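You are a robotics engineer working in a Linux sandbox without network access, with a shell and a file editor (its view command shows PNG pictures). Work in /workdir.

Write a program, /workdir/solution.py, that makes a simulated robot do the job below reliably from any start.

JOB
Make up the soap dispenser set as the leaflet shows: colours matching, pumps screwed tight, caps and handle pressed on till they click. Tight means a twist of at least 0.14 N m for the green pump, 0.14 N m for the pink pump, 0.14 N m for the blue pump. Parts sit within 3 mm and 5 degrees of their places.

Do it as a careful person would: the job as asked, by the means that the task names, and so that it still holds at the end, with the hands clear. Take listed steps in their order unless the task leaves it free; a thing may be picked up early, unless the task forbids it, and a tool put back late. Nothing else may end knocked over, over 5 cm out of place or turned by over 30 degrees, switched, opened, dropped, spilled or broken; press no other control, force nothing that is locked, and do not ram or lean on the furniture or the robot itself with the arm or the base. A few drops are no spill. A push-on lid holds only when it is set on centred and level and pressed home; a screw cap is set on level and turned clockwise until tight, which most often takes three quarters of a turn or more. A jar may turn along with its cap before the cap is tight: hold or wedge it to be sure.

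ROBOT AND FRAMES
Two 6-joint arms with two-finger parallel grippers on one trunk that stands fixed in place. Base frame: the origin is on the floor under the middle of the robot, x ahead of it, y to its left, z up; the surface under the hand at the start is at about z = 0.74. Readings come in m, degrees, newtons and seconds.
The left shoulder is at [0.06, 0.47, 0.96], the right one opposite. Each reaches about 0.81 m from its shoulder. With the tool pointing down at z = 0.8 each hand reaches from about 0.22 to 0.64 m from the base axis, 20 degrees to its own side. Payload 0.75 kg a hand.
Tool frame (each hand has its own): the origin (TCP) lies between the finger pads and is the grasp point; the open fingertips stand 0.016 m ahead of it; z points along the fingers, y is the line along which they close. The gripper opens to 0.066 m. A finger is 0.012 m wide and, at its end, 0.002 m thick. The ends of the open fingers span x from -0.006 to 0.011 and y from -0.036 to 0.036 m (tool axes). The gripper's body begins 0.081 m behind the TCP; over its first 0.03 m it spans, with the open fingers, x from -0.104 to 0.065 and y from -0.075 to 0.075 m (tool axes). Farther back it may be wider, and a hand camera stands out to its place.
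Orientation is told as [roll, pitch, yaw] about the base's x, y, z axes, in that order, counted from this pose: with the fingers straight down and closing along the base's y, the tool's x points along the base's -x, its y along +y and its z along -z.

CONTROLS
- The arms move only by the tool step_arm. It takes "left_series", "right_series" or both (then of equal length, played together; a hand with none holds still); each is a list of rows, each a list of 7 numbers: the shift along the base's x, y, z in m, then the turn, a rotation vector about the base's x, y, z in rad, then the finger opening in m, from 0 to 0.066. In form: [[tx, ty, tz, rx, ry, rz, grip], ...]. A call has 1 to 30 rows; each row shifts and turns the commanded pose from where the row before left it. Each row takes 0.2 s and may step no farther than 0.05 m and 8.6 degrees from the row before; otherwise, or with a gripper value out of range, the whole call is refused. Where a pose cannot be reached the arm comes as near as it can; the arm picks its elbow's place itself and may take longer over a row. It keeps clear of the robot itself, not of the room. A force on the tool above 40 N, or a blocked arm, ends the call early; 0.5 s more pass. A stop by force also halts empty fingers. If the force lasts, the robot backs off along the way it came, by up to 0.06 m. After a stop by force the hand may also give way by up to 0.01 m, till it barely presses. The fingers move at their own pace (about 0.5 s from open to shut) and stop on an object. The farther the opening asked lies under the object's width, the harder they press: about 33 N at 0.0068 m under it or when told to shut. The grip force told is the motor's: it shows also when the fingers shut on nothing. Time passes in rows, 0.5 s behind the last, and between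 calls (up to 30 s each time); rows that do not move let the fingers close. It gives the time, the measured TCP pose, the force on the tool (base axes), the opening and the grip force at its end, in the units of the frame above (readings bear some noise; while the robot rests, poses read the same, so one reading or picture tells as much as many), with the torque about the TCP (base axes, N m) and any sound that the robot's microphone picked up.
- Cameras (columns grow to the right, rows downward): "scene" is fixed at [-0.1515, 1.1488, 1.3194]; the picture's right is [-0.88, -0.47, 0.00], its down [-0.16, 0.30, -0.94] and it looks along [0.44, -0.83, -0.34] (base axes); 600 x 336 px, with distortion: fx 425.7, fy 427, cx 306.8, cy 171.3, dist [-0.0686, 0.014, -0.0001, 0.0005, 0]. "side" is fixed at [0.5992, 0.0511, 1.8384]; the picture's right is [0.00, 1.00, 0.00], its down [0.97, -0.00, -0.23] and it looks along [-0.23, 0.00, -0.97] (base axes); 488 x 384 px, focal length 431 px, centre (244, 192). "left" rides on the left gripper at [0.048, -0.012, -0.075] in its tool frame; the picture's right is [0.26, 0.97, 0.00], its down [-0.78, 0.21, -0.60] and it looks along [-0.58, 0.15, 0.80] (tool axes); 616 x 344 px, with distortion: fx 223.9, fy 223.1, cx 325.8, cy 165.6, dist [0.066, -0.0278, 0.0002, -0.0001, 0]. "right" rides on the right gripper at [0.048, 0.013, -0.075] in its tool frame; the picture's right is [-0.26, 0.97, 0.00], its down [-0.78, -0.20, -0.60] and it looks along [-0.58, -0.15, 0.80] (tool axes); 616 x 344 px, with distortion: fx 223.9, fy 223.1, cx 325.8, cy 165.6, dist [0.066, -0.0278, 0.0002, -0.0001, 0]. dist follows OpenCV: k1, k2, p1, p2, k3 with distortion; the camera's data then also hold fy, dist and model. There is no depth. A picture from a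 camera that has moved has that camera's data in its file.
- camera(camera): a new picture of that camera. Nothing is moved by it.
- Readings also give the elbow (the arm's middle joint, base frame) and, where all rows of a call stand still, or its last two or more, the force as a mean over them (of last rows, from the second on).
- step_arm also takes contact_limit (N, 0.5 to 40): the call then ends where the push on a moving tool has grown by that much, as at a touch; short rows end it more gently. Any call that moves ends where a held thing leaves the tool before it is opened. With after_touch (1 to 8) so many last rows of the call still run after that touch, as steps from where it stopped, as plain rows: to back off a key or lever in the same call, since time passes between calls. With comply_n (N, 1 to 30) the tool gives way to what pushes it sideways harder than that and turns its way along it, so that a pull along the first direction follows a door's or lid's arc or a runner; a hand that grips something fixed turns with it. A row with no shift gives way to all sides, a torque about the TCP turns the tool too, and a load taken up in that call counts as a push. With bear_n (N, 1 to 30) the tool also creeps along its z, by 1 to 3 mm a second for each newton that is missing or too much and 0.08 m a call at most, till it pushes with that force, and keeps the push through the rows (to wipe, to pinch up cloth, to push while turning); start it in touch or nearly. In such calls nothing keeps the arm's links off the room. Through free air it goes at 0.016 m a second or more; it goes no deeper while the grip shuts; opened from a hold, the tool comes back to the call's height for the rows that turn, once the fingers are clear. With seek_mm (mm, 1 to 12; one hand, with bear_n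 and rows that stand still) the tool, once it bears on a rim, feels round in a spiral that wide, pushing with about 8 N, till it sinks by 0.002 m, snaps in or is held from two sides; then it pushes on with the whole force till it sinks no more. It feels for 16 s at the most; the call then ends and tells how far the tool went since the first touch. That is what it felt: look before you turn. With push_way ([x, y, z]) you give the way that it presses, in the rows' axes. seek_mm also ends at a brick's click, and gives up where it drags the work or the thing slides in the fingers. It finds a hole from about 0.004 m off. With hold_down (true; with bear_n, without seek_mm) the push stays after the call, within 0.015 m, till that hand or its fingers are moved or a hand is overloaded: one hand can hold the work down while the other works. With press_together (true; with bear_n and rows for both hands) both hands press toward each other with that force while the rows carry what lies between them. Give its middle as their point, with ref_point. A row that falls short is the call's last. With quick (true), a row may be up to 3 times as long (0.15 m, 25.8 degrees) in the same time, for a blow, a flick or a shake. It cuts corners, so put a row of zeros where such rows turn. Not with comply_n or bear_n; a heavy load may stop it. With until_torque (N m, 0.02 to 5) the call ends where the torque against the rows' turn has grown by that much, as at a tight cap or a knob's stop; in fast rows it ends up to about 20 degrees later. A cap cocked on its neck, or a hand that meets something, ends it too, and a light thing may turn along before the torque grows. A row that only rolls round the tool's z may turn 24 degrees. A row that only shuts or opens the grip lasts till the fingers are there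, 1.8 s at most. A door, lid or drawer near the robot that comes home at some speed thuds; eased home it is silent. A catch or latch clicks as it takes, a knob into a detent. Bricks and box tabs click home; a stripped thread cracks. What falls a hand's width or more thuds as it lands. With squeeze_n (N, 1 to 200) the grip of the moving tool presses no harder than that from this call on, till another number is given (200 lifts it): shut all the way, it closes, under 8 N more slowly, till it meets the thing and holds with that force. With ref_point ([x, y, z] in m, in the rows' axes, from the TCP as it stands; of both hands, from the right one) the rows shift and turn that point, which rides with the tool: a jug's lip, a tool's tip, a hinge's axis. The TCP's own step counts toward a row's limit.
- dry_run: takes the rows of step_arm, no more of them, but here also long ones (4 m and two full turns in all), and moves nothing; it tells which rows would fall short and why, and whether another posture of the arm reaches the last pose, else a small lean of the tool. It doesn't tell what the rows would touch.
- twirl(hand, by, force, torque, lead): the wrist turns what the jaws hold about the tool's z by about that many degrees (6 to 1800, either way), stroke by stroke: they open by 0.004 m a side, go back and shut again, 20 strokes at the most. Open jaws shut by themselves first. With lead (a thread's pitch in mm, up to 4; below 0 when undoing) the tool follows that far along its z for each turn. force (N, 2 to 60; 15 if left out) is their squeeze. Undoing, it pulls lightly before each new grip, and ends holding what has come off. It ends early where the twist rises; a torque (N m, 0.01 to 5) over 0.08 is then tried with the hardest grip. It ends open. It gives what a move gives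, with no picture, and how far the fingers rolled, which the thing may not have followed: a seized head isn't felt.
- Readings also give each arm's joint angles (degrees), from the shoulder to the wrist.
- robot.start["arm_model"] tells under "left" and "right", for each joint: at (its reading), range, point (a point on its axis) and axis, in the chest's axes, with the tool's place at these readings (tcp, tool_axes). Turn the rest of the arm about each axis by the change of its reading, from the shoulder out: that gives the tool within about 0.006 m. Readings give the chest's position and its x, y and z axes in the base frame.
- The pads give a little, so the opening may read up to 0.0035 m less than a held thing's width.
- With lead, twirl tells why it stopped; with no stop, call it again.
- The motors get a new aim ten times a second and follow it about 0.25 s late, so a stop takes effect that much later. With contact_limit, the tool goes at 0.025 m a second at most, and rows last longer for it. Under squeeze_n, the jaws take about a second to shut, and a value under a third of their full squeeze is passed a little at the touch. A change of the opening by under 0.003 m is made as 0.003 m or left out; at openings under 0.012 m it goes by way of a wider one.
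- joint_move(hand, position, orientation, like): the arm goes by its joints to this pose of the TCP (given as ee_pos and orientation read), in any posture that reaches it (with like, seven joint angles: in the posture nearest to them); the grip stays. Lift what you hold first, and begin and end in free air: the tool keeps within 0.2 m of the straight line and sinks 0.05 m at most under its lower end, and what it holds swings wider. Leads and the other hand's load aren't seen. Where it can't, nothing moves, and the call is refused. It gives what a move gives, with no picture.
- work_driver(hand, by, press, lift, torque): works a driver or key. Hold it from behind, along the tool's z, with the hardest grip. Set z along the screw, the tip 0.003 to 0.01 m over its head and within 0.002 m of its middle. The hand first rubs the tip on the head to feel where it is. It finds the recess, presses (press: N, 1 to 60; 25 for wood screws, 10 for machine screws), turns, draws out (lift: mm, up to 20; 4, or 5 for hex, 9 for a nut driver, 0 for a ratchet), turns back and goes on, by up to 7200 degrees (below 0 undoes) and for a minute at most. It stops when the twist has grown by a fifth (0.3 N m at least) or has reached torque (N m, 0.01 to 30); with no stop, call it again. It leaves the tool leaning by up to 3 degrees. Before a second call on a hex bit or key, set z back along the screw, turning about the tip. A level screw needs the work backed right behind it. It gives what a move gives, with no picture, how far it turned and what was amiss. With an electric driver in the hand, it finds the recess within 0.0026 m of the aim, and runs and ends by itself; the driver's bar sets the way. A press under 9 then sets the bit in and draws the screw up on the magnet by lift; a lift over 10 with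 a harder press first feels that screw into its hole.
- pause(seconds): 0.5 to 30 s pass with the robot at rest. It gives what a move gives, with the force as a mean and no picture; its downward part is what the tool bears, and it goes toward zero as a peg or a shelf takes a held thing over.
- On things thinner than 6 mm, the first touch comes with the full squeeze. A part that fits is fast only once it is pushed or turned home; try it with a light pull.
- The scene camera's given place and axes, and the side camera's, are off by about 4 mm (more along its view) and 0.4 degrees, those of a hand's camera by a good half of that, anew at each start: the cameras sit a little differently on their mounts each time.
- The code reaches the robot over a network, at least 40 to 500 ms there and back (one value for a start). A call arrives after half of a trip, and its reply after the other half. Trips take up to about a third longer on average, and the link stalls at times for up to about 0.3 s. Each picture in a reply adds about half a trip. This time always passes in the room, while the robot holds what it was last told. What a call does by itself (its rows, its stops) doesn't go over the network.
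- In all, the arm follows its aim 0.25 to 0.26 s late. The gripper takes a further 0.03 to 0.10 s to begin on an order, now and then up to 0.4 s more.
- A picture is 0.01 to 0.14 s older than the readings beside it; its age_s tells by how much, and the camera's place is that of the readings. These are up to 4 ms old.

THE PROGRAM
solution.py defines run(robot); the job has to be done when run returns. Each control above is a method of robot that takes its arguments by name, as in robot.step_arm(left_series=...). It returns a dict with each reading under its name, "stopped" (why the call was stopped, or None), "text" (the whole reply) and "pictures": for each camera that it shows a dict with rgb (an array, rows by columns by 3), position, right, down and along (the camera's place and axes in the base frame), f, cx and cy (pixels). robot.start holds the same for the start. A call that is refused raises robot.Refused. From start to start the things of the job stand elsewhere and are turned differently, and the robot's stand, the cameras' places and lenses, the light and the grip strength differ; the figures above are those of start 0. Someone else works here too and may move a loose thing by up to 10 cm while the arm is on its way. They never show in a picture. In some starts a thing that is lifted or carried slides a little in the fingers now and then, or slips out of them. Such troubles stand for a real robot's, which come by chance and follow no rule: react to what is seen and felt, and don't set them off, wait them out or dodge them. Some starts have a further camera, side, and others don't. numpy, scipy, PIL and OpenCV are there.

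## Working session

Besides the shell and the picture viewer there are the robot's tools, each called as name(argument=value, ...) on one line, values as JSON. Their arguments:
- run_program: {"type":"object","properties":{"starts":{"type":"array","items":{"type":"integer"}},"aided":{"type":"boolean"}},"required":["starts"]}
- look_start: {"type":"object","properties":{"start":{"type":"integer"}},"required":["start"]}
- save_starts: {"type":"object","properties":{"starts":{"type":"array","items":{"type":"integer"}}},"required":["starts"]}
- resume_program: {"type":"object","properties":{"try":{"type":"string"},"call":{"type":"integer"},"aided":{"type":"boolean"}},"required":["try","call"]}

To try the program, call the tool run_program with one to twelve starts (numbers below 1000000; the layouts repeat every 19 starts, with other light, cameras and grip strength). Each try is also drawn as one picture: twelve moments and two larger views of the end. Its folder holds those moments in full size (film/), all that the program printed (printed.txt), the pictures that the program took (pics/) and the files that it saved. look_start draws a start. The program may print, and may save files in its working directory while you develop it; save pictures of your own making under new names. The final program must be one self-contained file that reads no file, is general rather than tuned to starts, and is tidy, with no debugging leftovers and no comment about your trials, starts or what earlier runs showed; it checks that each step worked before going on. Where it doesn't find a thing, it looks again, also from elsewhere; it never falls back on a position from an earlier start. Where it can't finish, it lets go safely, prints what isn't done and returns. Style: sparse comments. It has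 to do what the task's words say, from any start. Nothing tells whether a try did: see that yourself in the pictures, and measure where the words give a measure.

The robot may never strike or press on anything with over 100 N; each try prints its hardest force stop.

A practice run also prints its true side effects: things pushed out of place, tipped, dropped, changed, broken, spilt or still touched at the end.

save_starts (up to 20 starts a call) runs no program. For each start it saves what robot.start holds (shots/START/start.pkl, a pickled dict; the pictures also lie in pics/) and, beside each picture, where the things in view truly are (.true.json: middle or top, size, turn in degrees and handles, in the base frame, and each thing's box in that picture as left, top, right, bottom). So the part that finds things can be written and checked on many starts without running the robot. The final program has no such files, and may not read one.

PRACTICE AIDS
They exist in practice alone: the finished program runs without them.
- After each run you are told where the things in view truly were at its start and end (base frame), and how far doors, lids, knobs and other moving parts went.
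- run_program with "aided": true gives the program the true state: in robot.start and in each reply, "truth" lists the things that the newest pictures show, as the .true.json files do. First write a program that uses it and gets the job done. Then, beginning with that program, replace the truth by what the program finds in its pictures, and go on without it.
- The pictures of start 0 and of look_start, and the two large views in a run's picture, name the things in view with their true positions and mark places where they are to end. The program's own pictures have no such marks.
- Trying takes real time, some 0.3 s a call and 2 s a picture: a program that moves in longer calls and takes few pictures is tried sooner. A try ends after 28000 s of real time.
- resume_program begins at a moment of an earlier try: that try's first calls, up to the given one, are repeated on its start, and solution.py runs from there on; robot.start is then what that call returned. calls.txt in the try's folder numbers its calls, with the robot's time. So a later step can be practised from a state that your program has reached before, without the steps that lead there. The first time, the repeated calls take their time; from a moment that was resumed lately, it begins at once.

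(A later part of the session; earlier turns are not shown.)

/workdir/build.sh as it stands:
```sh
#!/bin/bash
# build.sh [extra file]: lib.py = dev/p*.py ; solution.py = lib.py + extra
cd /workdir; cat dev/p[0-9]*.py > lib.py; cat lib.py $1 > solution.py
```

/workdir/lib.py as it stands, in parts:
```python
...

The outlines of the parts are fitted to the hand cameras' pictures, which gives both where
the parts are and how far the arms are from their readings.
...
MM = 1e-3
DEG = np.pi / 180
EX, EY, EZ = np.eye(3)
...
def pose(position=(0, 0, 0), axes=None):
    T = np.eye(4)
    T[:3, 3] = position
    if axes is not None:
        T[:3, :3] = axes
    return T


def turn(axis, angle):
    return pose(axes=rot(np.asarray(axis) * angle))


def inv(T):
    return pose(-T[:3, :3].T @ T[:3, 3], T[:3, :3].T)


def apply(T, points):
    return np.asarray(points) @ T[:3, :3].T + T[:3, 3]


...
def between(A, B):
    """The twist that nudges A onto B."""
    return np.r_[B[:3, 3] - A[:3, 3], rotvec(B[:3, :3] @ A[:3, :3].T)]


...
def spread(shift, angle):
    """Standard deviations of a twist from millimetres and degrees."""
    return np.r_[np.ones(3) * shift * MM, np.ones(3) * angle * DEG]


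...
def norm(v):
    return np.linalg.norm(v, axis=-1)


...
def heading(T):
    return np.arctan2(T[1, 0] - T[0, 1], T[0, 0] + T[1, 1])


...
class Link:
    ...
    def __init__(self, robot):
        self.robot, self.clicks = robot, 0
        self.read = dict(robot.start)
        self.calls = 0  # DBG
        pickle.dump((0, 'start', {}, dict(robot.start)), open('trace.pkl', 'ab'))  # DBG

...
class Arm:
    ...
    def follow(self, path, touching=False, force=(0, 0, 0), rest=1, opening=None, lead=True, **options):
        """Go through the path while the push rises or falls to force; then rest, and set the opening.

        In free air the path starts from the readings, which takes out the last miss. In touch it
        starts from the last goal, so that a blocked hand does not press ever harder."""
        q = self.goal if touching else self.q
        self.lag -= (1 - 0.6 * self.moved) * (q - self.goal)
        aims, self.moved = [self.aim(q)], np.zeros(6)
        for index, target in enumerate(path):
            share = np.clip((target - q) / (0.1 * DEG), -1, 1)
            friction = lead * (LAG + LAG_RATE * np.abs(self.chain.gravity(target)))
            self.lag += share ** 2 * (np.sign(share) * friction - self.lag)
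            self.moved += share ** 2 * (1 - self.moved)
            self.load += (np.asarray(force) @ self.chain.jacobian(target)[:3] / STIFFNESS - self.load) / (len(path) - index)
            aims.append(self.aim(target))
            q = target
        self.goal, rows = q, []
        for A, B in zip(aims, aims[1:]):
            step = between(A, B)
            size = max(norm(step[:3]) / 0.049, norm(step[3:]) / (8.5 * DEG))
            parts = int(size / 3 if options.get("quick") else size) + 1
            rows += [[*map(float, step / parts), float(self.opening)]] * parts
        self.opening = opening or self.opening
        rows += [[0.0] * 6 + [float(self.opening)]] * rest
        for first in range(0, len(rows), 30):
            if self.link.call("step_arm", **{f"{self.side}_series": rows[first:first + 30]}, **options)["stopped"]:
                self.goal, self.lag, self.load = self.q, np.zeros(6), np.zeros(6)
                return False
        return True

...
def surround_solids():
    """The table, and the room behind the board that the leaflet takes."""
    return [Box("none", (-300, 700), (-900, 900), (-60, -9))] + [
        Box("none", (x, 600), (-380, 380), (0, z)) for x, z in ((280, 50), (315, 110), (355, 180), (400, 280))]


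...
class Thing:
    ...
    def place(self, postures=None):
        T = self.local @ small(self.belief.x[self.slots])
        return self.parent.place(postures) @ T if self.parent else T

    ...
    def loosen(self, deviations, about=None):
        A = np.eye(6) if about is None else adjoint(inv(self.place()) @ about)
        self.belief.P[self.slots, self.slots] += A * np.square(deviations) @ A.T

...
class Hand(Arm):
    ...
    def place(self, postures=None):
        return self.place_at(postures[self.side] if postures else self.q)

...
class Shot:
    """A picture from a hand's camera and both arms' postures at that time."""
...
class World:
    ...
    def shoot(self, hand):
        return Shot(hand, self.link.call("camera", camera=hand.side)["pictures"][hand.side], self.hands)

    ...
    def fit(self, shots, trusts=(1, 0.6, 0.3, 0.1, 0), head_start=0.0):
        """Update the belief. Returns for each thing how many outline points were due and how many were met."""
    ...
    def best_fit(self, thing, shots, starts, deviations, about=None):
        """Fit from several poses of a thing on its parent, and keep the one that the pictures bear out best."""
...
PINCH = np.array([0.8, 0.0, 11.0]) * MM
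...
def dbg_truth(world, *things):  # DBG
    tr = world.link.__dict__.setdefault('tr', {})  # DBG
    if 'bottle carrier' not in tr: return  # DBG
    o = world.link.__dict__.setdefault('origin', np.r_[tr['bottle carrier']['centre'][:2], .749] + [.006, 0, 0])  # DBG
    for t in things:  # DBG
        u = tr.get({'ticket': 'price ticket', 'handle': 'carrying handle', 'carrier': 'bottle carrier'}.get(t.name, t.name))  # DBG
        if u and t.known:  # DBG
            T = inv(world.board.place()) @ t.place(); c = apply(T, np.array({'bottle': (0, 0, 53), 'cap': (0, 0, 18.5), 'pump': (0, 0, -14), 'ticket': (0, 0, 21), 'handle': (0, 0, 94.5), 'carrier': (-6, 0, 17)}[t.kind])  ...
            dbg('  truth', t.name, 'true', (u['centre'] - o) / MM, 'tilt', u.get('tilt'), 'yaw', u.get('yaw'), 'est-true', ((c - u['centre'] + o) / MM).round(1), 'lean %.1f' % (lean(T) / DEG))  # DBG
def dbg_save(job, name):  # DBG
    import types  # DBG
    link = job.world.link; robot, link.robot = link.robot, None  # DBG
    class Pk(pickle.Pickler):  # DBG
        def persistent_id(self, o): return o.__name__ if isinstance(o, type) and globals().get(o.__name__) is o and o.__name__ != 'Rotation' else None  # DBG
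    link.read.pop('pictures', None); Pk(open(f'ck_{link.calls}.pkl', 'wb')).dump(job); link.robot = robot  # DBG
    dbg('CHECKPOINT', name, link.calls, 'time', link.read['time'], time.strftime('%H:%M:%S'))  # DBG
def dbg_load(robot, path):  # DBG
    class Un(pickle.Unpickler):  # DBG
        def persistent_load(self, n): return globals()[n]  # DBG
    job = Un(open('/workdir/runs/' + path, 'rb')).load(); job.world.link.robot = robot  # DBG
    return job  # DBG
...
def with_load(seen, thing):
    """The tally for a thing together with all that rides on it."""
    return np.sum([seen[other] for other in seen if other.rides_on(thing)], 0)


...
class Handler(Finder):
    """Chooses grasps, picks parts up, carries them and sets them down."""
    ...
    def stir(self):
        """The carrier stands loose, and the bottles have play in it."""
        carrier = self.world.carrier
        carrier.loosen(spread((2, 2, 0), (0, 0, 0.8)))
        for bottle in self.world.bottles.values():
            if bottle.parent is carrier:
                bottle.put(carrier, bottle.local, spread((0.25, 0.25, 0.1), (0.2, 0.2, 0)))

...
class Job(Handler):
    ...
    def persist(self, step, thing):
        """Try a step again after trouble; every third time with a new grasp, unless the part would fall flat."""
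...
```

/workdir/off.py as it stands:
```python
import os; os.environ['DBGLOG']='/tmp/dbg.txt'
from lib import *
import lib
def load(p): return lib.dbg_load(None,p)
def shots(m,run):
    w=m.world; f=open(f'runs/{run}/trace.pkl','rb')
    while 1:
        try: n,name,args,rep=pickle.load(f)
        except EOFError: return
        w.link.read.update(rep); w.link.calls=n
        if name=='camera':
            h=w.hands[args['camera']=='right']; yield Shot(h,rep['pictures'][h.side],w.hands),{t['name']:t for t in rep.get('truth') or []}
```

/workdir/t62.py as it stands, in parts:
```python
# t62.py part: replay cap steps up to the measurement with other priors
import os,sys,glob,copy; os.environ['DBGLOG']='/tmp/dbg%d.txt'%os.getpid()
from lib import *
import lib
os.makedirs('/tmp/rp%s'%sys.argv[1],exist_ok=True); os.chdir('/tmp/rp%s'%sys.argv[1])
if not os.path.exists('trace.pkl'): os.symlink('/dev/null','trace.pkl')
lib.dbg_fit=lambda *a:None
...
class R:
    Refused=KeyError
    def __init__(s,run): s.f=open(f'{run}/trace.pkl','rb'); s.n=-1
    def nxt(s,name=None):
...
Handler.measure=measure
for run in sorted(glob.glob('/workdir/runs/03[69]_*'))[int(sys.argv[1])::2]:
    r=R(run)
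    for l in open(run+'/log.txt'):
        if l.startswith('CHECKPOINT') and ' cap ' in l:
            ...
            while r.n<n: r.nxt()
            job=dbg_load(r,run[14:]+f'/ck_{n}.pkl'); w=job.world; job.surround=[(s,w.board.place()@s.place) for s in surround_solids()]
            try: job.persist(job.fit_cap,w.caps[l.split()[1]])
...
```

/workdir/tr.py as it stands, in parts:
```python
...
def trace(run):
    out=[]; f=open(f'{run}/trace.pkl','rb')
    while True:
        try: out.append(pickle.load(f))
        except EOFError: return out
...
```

View /workdir/m2.png

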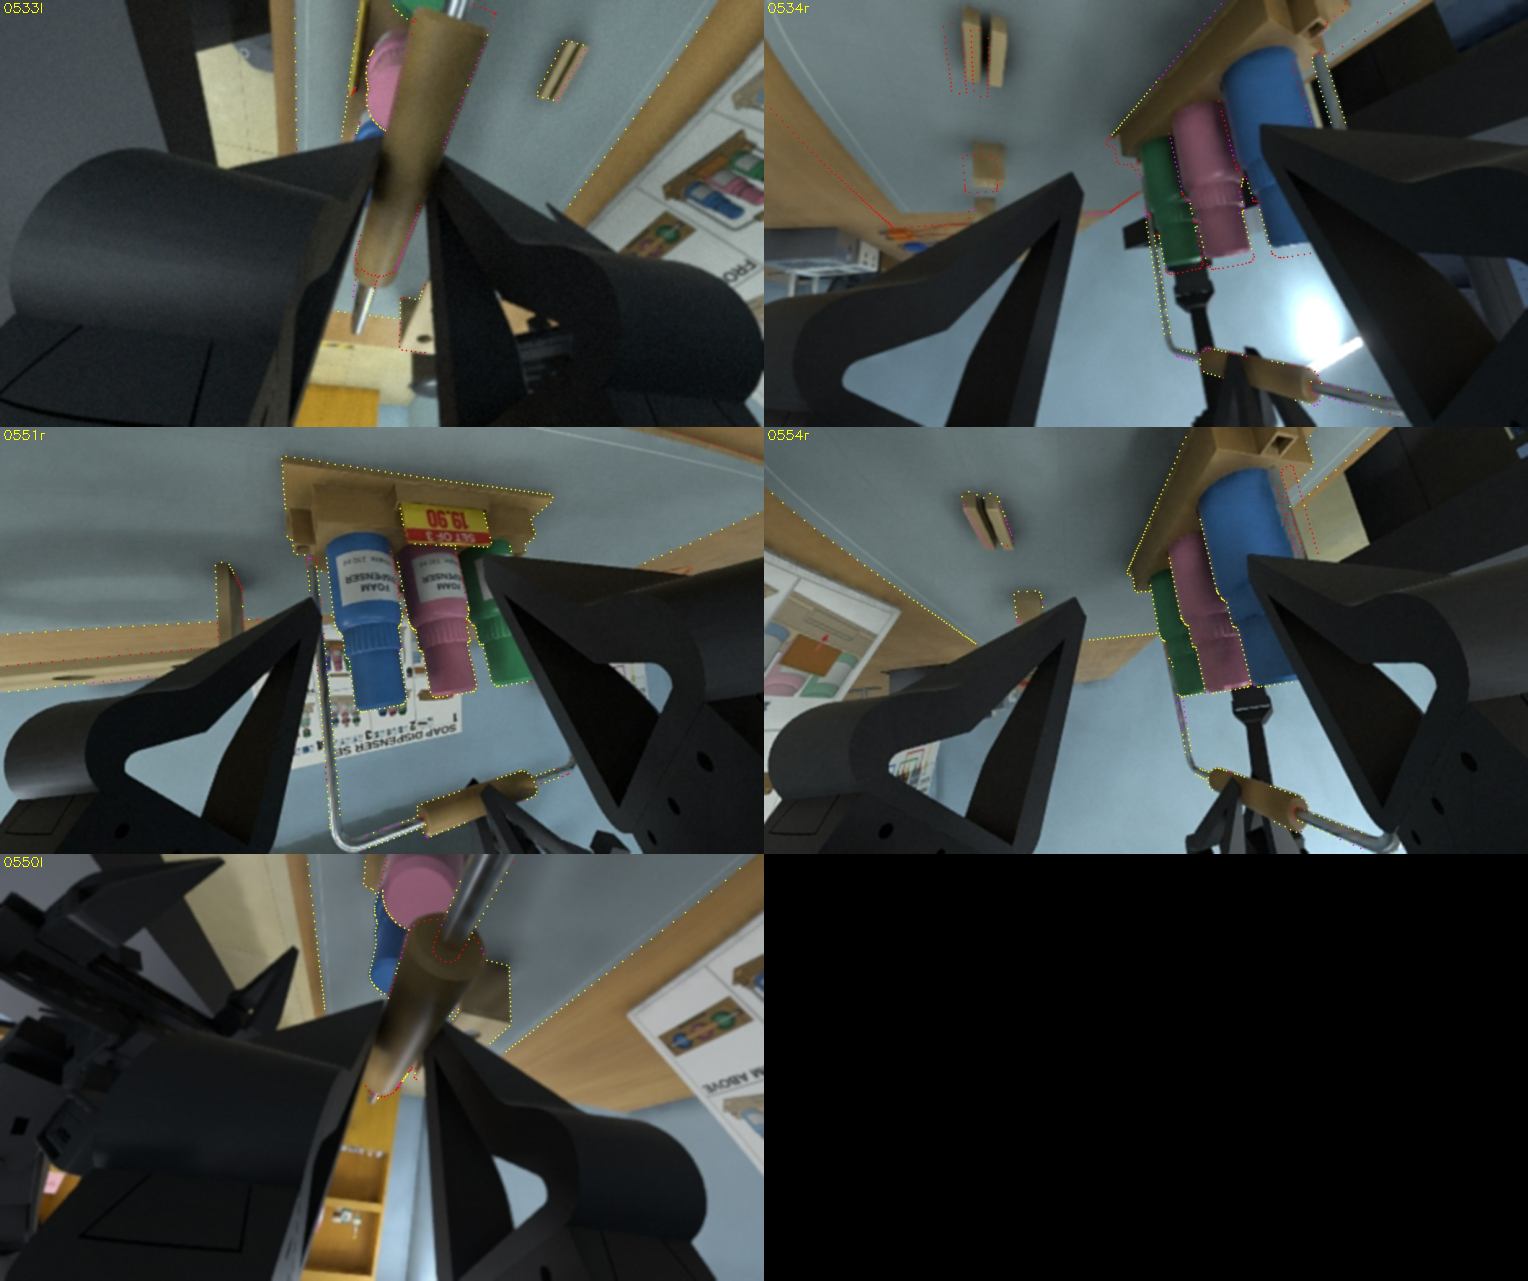

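```bash
cd /workdir && cat > t65.py <<'E'
# t65.py: replay handle steps with the 041 code and keep belief + watch shots
import os,sys,glob,copy; os.environ['DBGLOG']='/tmp/dbg%d.txt'%os.getpid()
from lib import *
import lib
os.makedirs('/tmp/rp%s'%sys.argv[1],exist_ok=True); os.chdir('/tmp/rp%s'%sys.argv[1])
if not os.path.exists('trace.pkl'): os.symlink('/dev/null','trace.pkl')
lib.dbg_fit=lambda *a:None
class Done(Exception): pass
class R:
    Refused=ZeroDivisionError
    def __init__(s,run): s.f=open(f'{run}/trace.pkl','rb'); s.n=-1
    def nxt(s,name=None):
        s.n,nm,s.a,r=pickle.load(s.f); s.nm=nm; assert name in(None,nm),(s.n,nm,name); return r
    def step_arm(s,**k): return s.nxt('step_arm')
    def camera(s,**k): return s.nxt('camera')
def measure(s,hand,t,shift,angle):
    w=s.world; s.shots=[w.shoot(h) for h in w.hands]; s.tr=[dict(w.link.tr)]; read=dict(w.link.read)
    for i in range(5):
        rep=r.nxt(); w.link.read.update(rep)
        if r.nm=='camera':
            h=w.hands[r.a['camera']=='right']
            if norm(hand.q-s.shots[0].postures[hand.side])<.05: s.shots.append(Shot(h,rep['pictures'][h.side],w.hands)); s.tr.append({t['name']:t for t in rep['truth']})
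            break
    w.link.read=read; dbg_save(s,''); os.makedirs('/workdir/runs/hd',exist_ok=True); os.system(f'mv ck_{w.link.calls}.pkl /workdir/runs/hd/{run[14:]}.pkl'); raise Done
Handler.measure=measure
for run in sorted(glob.glob('/workdir/runs/03[69]_*')+glob.glob('/workdir/runs/041_*'))[int(sys.argv[1])::2]:
    r=R(run)
    for l in open(run+'/log.txt'):
        if l.startswith('CHECKPOINT handle'):
            n=int(l.split()[2])
            while r.n<n: r.nxt()
            job=dbg_load(r,run[14:]+f'/ck_{n}.pkl'); w=job.world; job.surround=[(s,w.board.place()@s.place) for s in surround_solids()]
            try: job.persist(job.fit_handle,w.handle)
            except Done: print(run[14:],len(job.shots),end='; ')
            except Exception as e: print('skip',run[14:],repr(e),end='; ')
E
./build.sh; export OMP_NUM_THREADS=1; (timeout 550 python3 t65.py 0 > /tmp/a.txt 2>&1 &  timeout 550 python3 t65.py 1 > /tmp/b.txt 2>&1; wait); cat /tmp/a.txt /tmp/b.txt; echo; for r in runs/03[0269]_* runs/041_*; do awk '/CHECKPOINT handle/,0' $r/log.txt | awk '/^press/{printf "%s ",$2} /^enter/{printf "e"} /heard/{printf "*"} /^confirm/{printf "c"} END{printf "| "}'; done
```

```text
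036_start104 3; 036_start90 3; skip 036_start92 KeyError('left'); 036_start94 3; 036_start96 3; 036_start98 3; 039_start200 3; 039_start206 3; 041_start212 3; 041_start214 3; 041_start216 3; 041_start218 3; 041_start220 3; 041_start222 3; 036_start119 3; 036_start91 3; 036_start93 3; 036_start95 3; 036_start97 3; 036_start99 3; 039_start203 3; 039_start207 3; 041_start213 3; 041_start215 3; 041_start217 3; 041_start219 3; 041_start221 3; 041_start223 2; 
eee9 16 22 c10 17 23 *28 c| e9 *16 c| ee9 16 22 c10 17 *23 c| e9 16 22 c10 17 *23 c| eee9 16 22 c10 17 *23 c| e9 16 *22 c| eeeee9 16 22 c10 17 23 28 *33 c| eeee9 16 *22 c| eeee9 16 22 c10 17 23 *28 c| e9 16 *22 c| | eee9 16 *22 c| e9 16 22 c10 17 23 *28 c| ec10 17 *23 c| eee9 16 22 c10 17 23 *28 c| e9 16 22 c10 17 *23 c| eee9 16 22 c10 17 *23 c| e9 16 *22 c| e9 16 22 c10 17 23 *28 c| | e9 16 22 c10 17 *23 c| eee9 16 *22 c| e9 16 *22 c| e9 16 *22 c| ec10 17 23 28 33 *38 c| eee9 16 *22 c| e9 16 *22 c| ee9 16 *22 c| ee9 16 *22 c| eee9 16 22 c10 17 *23 c| eee9 16 22 c10 17 23 *28 c| e9 *16 c| eee9 16 *22 c| e9 16 22 c10 17 *23 c| eeee9 16 *22 c| e9 16 22 c10 *17 c| e9 16 22 c10 17 23 *28 c| e9 16 22 c10 *17 c| e9 16 *22 c| eee9 16 22 c10 17 *23 c| e9 16 22 c10 17 *23 c| e9 *16 c| e9 16 *22 c| ec10 17 *23 c| e9 16 *22 c| eeee9 16 22 c10 17 23 28 *33 c| ec10 17 23 28 33 *38 c| e9 16 22 c10 17 *23 c| e9 16 *22 c| eeee9 16 22 cc| ee9 16 *22 c| | 
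```

```bash
cd /workdir && cat > t66.py <<'E'
import os,sys,glob,copy; os.environ['DBGLOG']='/tmp/dbg%d.txt'%os.getpid()
from lib import *
import lib
lib.dbg_fit=lambda *a:None
for p in sorted(glob.glob('runs/hd/*'))[int(sys.argv[1])::2]:
    job=dbg_load(None,p[5:]); w=job.world; t=w.handle; hand=t.parent; job.stir(); kept=w.belief.x,w.belief.P,t.local; out=[]
    tr=job.tr[0]; rel=np.array(tr['carrying handle']['centre'])-tr['bottle carrier']['centre']
    pinch=hand.place()@pose(PINCH)
    def err(seen): return '%5.1f(%2d)'%(((apply(t.place(),EZ*.0945)-apply(w.carrier.place(),np.array([-6,0,17])*MM)-rel)/MM)[0],100*seen[t][1]/max(1,seen[t][0]))
    def reset(a=0): w.belief.x,w.belief.P,t.local=map(np.copy,kept); t.local=t.local@pose(EZ*.18)@turn(EY,a*DEG)@pose(-EZ*.18)
    out.append(err({t:(1,0)})[:5])
    t.loosen(spread((2.5,.2,2.5),(2,4,2)),pinch); seen=w.fit(job.shots[:2]); out.append(err(seen))
    if job.shots[2:]: seen=w.fit(job.shots[2:])
    out.append(err(seen))
    for shots in (job.shots,[s for s in job.shots if s.hand is not hand]):
        out.append('|')
        for a in (0,1.3,-4):
            reset(a); L=inv(hand.place())@t.place()
            out.append(err(w.best_fit(t,shots,[L@pose(EZ*.18)@turn(EY,k*DEG)@pose(-EZ*.18) for k in (0,-2.5,2.5,-5,5)],spread(1.5,(1.5,.6,1.5)),t.place()@pose(EZ*.18))))
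    print(p[8:-4].replace('start',''),*out,[round(heading(pose(axes=np.eye(3)))) if 0 else round(np.arctan2(*(s.camera-w.carrier.place())[1::-1,3])/DEG) for s in shots],flush=True)
E
export OMP_NUM_THREADS=1; (timeout 550 python3 t66.py 0 > /tmp/a.txt 2>&1 &  timeout 550 python3 t66.py 1 > /tmp/b.txt 2>&1; wait); cat /tmp/a.txt /tmp/b.txt; python3 - <<'E'
from off import *
lib.dbg_fit=lambda *a:None
job=load('hd/041_start223.pkl'); w=job.world; job.stir(); h=w.hands[1]; kept=w.belief.x,w.belief.P
print(np.sqrt(np.diag(w.belief.P))[h.joint_slots]/DEG, (job.shots[1].postures['right']-h.q)/DEG, h.q/DEG, h.chain.crook/DEG)
w.handle.loosen(spread(2,2))
for s in (0,.5,1.5):
    w.belief.x,w.belief.P=map(np.copy,kept); w.belief.P[h.joint_slots,h.joint_slots]+=np.eye(6)*(s*DEG)**2
    c=job.shots[1].camera; seen=w.fit(job.shots[1:2],(1,1,.6,.3,.1,0)); print(s,with_load(seen,w.board),(w.belief.x-kept[0])[h.joint_slots]/DEG,between(c,job.shots[1].camera)/spread(1,1))
E
```

```text
036_104  -0.6   0.5(59)   0.6(79) |   0.6(65)   1.2(66)   1.2(66) |  -0.7(81)  -0.9(81)  -0.7(80) [-60, -60]
036_90  -0.7   0.6(74)  -0.5(83) |  -0.2(81)  -0.3(80)  -0.3(80) |  -0.9(81)  -0.8(82)  -0.8(82) [-140, -75]
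036_93   0.8   1.3(82)   1.3(84) |  -1.5(80)  -3.5(79)  -1.6(47) |  -3.7(48)  -2.5(48)   1.1(47) [-150, -150]
036_95  -1.5  -0.1(82)  -0.7(89) |  -0.6(84)  -0.6(84)  -0.6(83) |  -0.5(88)  -0.7(87)  -0.6(87) [-140, -59]
036_97  -1.4  -0.4(74)  -0.5(79) |  -0.6(76)   0.1(76)  -0.8(77) |  -0.3(80)  -0.3(81)  -0.2(79) [-29, -29]
036_99  -0.7   0.7(67)  -0.1(78) |  -0.3(72)  -0.0(73)  -0.0(73) |  -0.2(80)  -0.2(80)  -0.2(80) [-45, -105]
039_203  -0.0   1.2(80)   1.1(83) |   1.1(81)   1.2(82)   0.9(82) |  -0.0(87)  -0.4(86)  -0.2(87) [-44, -44]
039_207  -0.1   2.9(72)   3.0(69) |   0.8(70)   2.2(69)   2.5(70) |  -1.1(71)  -2.5(69)  -2.0(71) [-150, -150]
041_213  -0.5  -0.9(76)  -0.8(82) |  -0.6(79)  -1.0(80)  -0.9(80) |  -0.9(87)  -0.9(87)  -0.9(87) [-45, -45]
041_215   0.5   3.2(67)   1.6(62) |   1.3(70)   1.2(70)   1.2(70) |   1.0(80)   1.1(80)   1.1(80) [-29, -121]
041_217  -0.6   0.3(82)   0.6(81) |   0.7(81)   0.7(80)   0.7(80) |   0.5(81)   0.5(83)   0.5(83) [-45, -105]
041_219  -1.1   0.5(80)   0.3(83) |   0.3(79)   0.2(79)   0.4(80) |   0.3(83)   0.4(84)   0.4(85) [-30, -106]
041_221  -1.5  -4.4(63)  -3.8(54) |   0.6(74)   0.6(74)   0.7(74) |   0.5(86)   0.4(86)   0.4(86) [-151, -60]
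041_223  -0.8  -1.2(48)  -1.2(48) |  -3.4(59)  -1.4(58)  -1.3(58) |   1.0(82)   1.1(81)   1.1(81) [-44]
036_119  -8.6  -0.0(62)  -0.6(83) |  -0.8(66)  -0.7(65)  -0.2(68) |  -0.8(74)  -0.7(74)  -0.8(74) [-30, -122]
036_91  -1.1  -1.5(75)  -1.4(83) |  -0.5(78)  -0.8(77)  -0.7(78) |  -1.2(83)  -1.3(83)  -1.2(83) [-30, -30]
036_94  -1.4   0.2(77)  -0.9(85) |  -1.7(78)  -1.5(77)  -1.2(76) |  -1.1(87)  -1.3(87)  -1.2(87) [-140, -45]
036_96   0.5   0.4(79)   0.5(85) |   0.5(80)   0.5(81)   0.6(80) |   0.6(85)   0.5(85)   0.6(84) [-105, -45]
036_98  -0.6   0.5(70)   0.7(73) |   1.3(72)   1.1(72)   1.1(72) |   1.0(74)   1.1(74)   1.0(74) [-29, -29]
039_200  -2.2  -1.1(74)  -1.1(82) |   0.7(77)   0.1(79)   0.2(79) |  -1.3(84)  -1.2(84)  -1.4(84) [-29, -29]
039_206  -2.6   0.6(69)   0.8(77) |   0.8(73)   0.8(72)   0.8(73) |   0.7(78)   0.7(77)   0.7(78) [-30, -90]
041_212  -0.6  -0.0(69)   0.1(76) |  -0.0(72)  -0.3(72)  -0.2(72) |   0.2(76)  -0.0(76)   0.1(76) [-30, -30]
041_214   0.7  -0.7(64)  -0.5(65) |  -0.6(65)  -0.5(65)  -0.5(64) |  -0.6(76)  -0.6(75)  -0.6(76) [-15, -60]
041_216  -8.7  -2.5(58)   0.5(63) |   0.4(62)   0.1(62)   0.1(61) |   0.4(71)   0.2(67)   0.6(72) [150, -120]
041_218  -0.3  -0.4(70)  -0.3(78) |  -0.3(71)  -0.4(72)  -0.0(72) |   1.1(80)   0.5(77)   0.3(78) [-60, -60]
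041_220  -1.2  -0.1(78)  -0.1(83) |  -0.8(82)   0.0(81)  -0.3(81) |  -0.8(83)  -0.7(83)  -0.7(83) [-30, -30]
041_222  -0.6   1.1(75)   1.1(83) |   1.3(78)   1.1(77)   0.9(77) |  -0.1(87)  -0.0(86)  -0.1(86) [-44, -45]
[0.24 0.09 0.06 0.03 0.03 0.03] [-0.05 -0.07  0.16  0.22  0.02 -0.03] [ 32.04  69.99  17.61  41.21 104.63 -96.4 ] 11.232269152820267
0 [403  83] [-0.01 -0.01  0.01  0.02  0.   -0.01] [ 0.04 -0.01  0.15  0.03 -0.02 -0.  ]
0.5 [372 280] [ 0.15 -0.84 -0.88 -1.03 -0.56 -0.92] [ 3.95  1.97 11.61  0.72 -2.79  0.4 ]
1.5 [377 285] [ 0.2  -1.33 -0.01 -1.21 -0.94 -1.24] [ 3.74  2.14 12.07  0.69 -2.94  0.44]<stdin>:4: RuntimeWarning: invalid value encountered in sqrt
```

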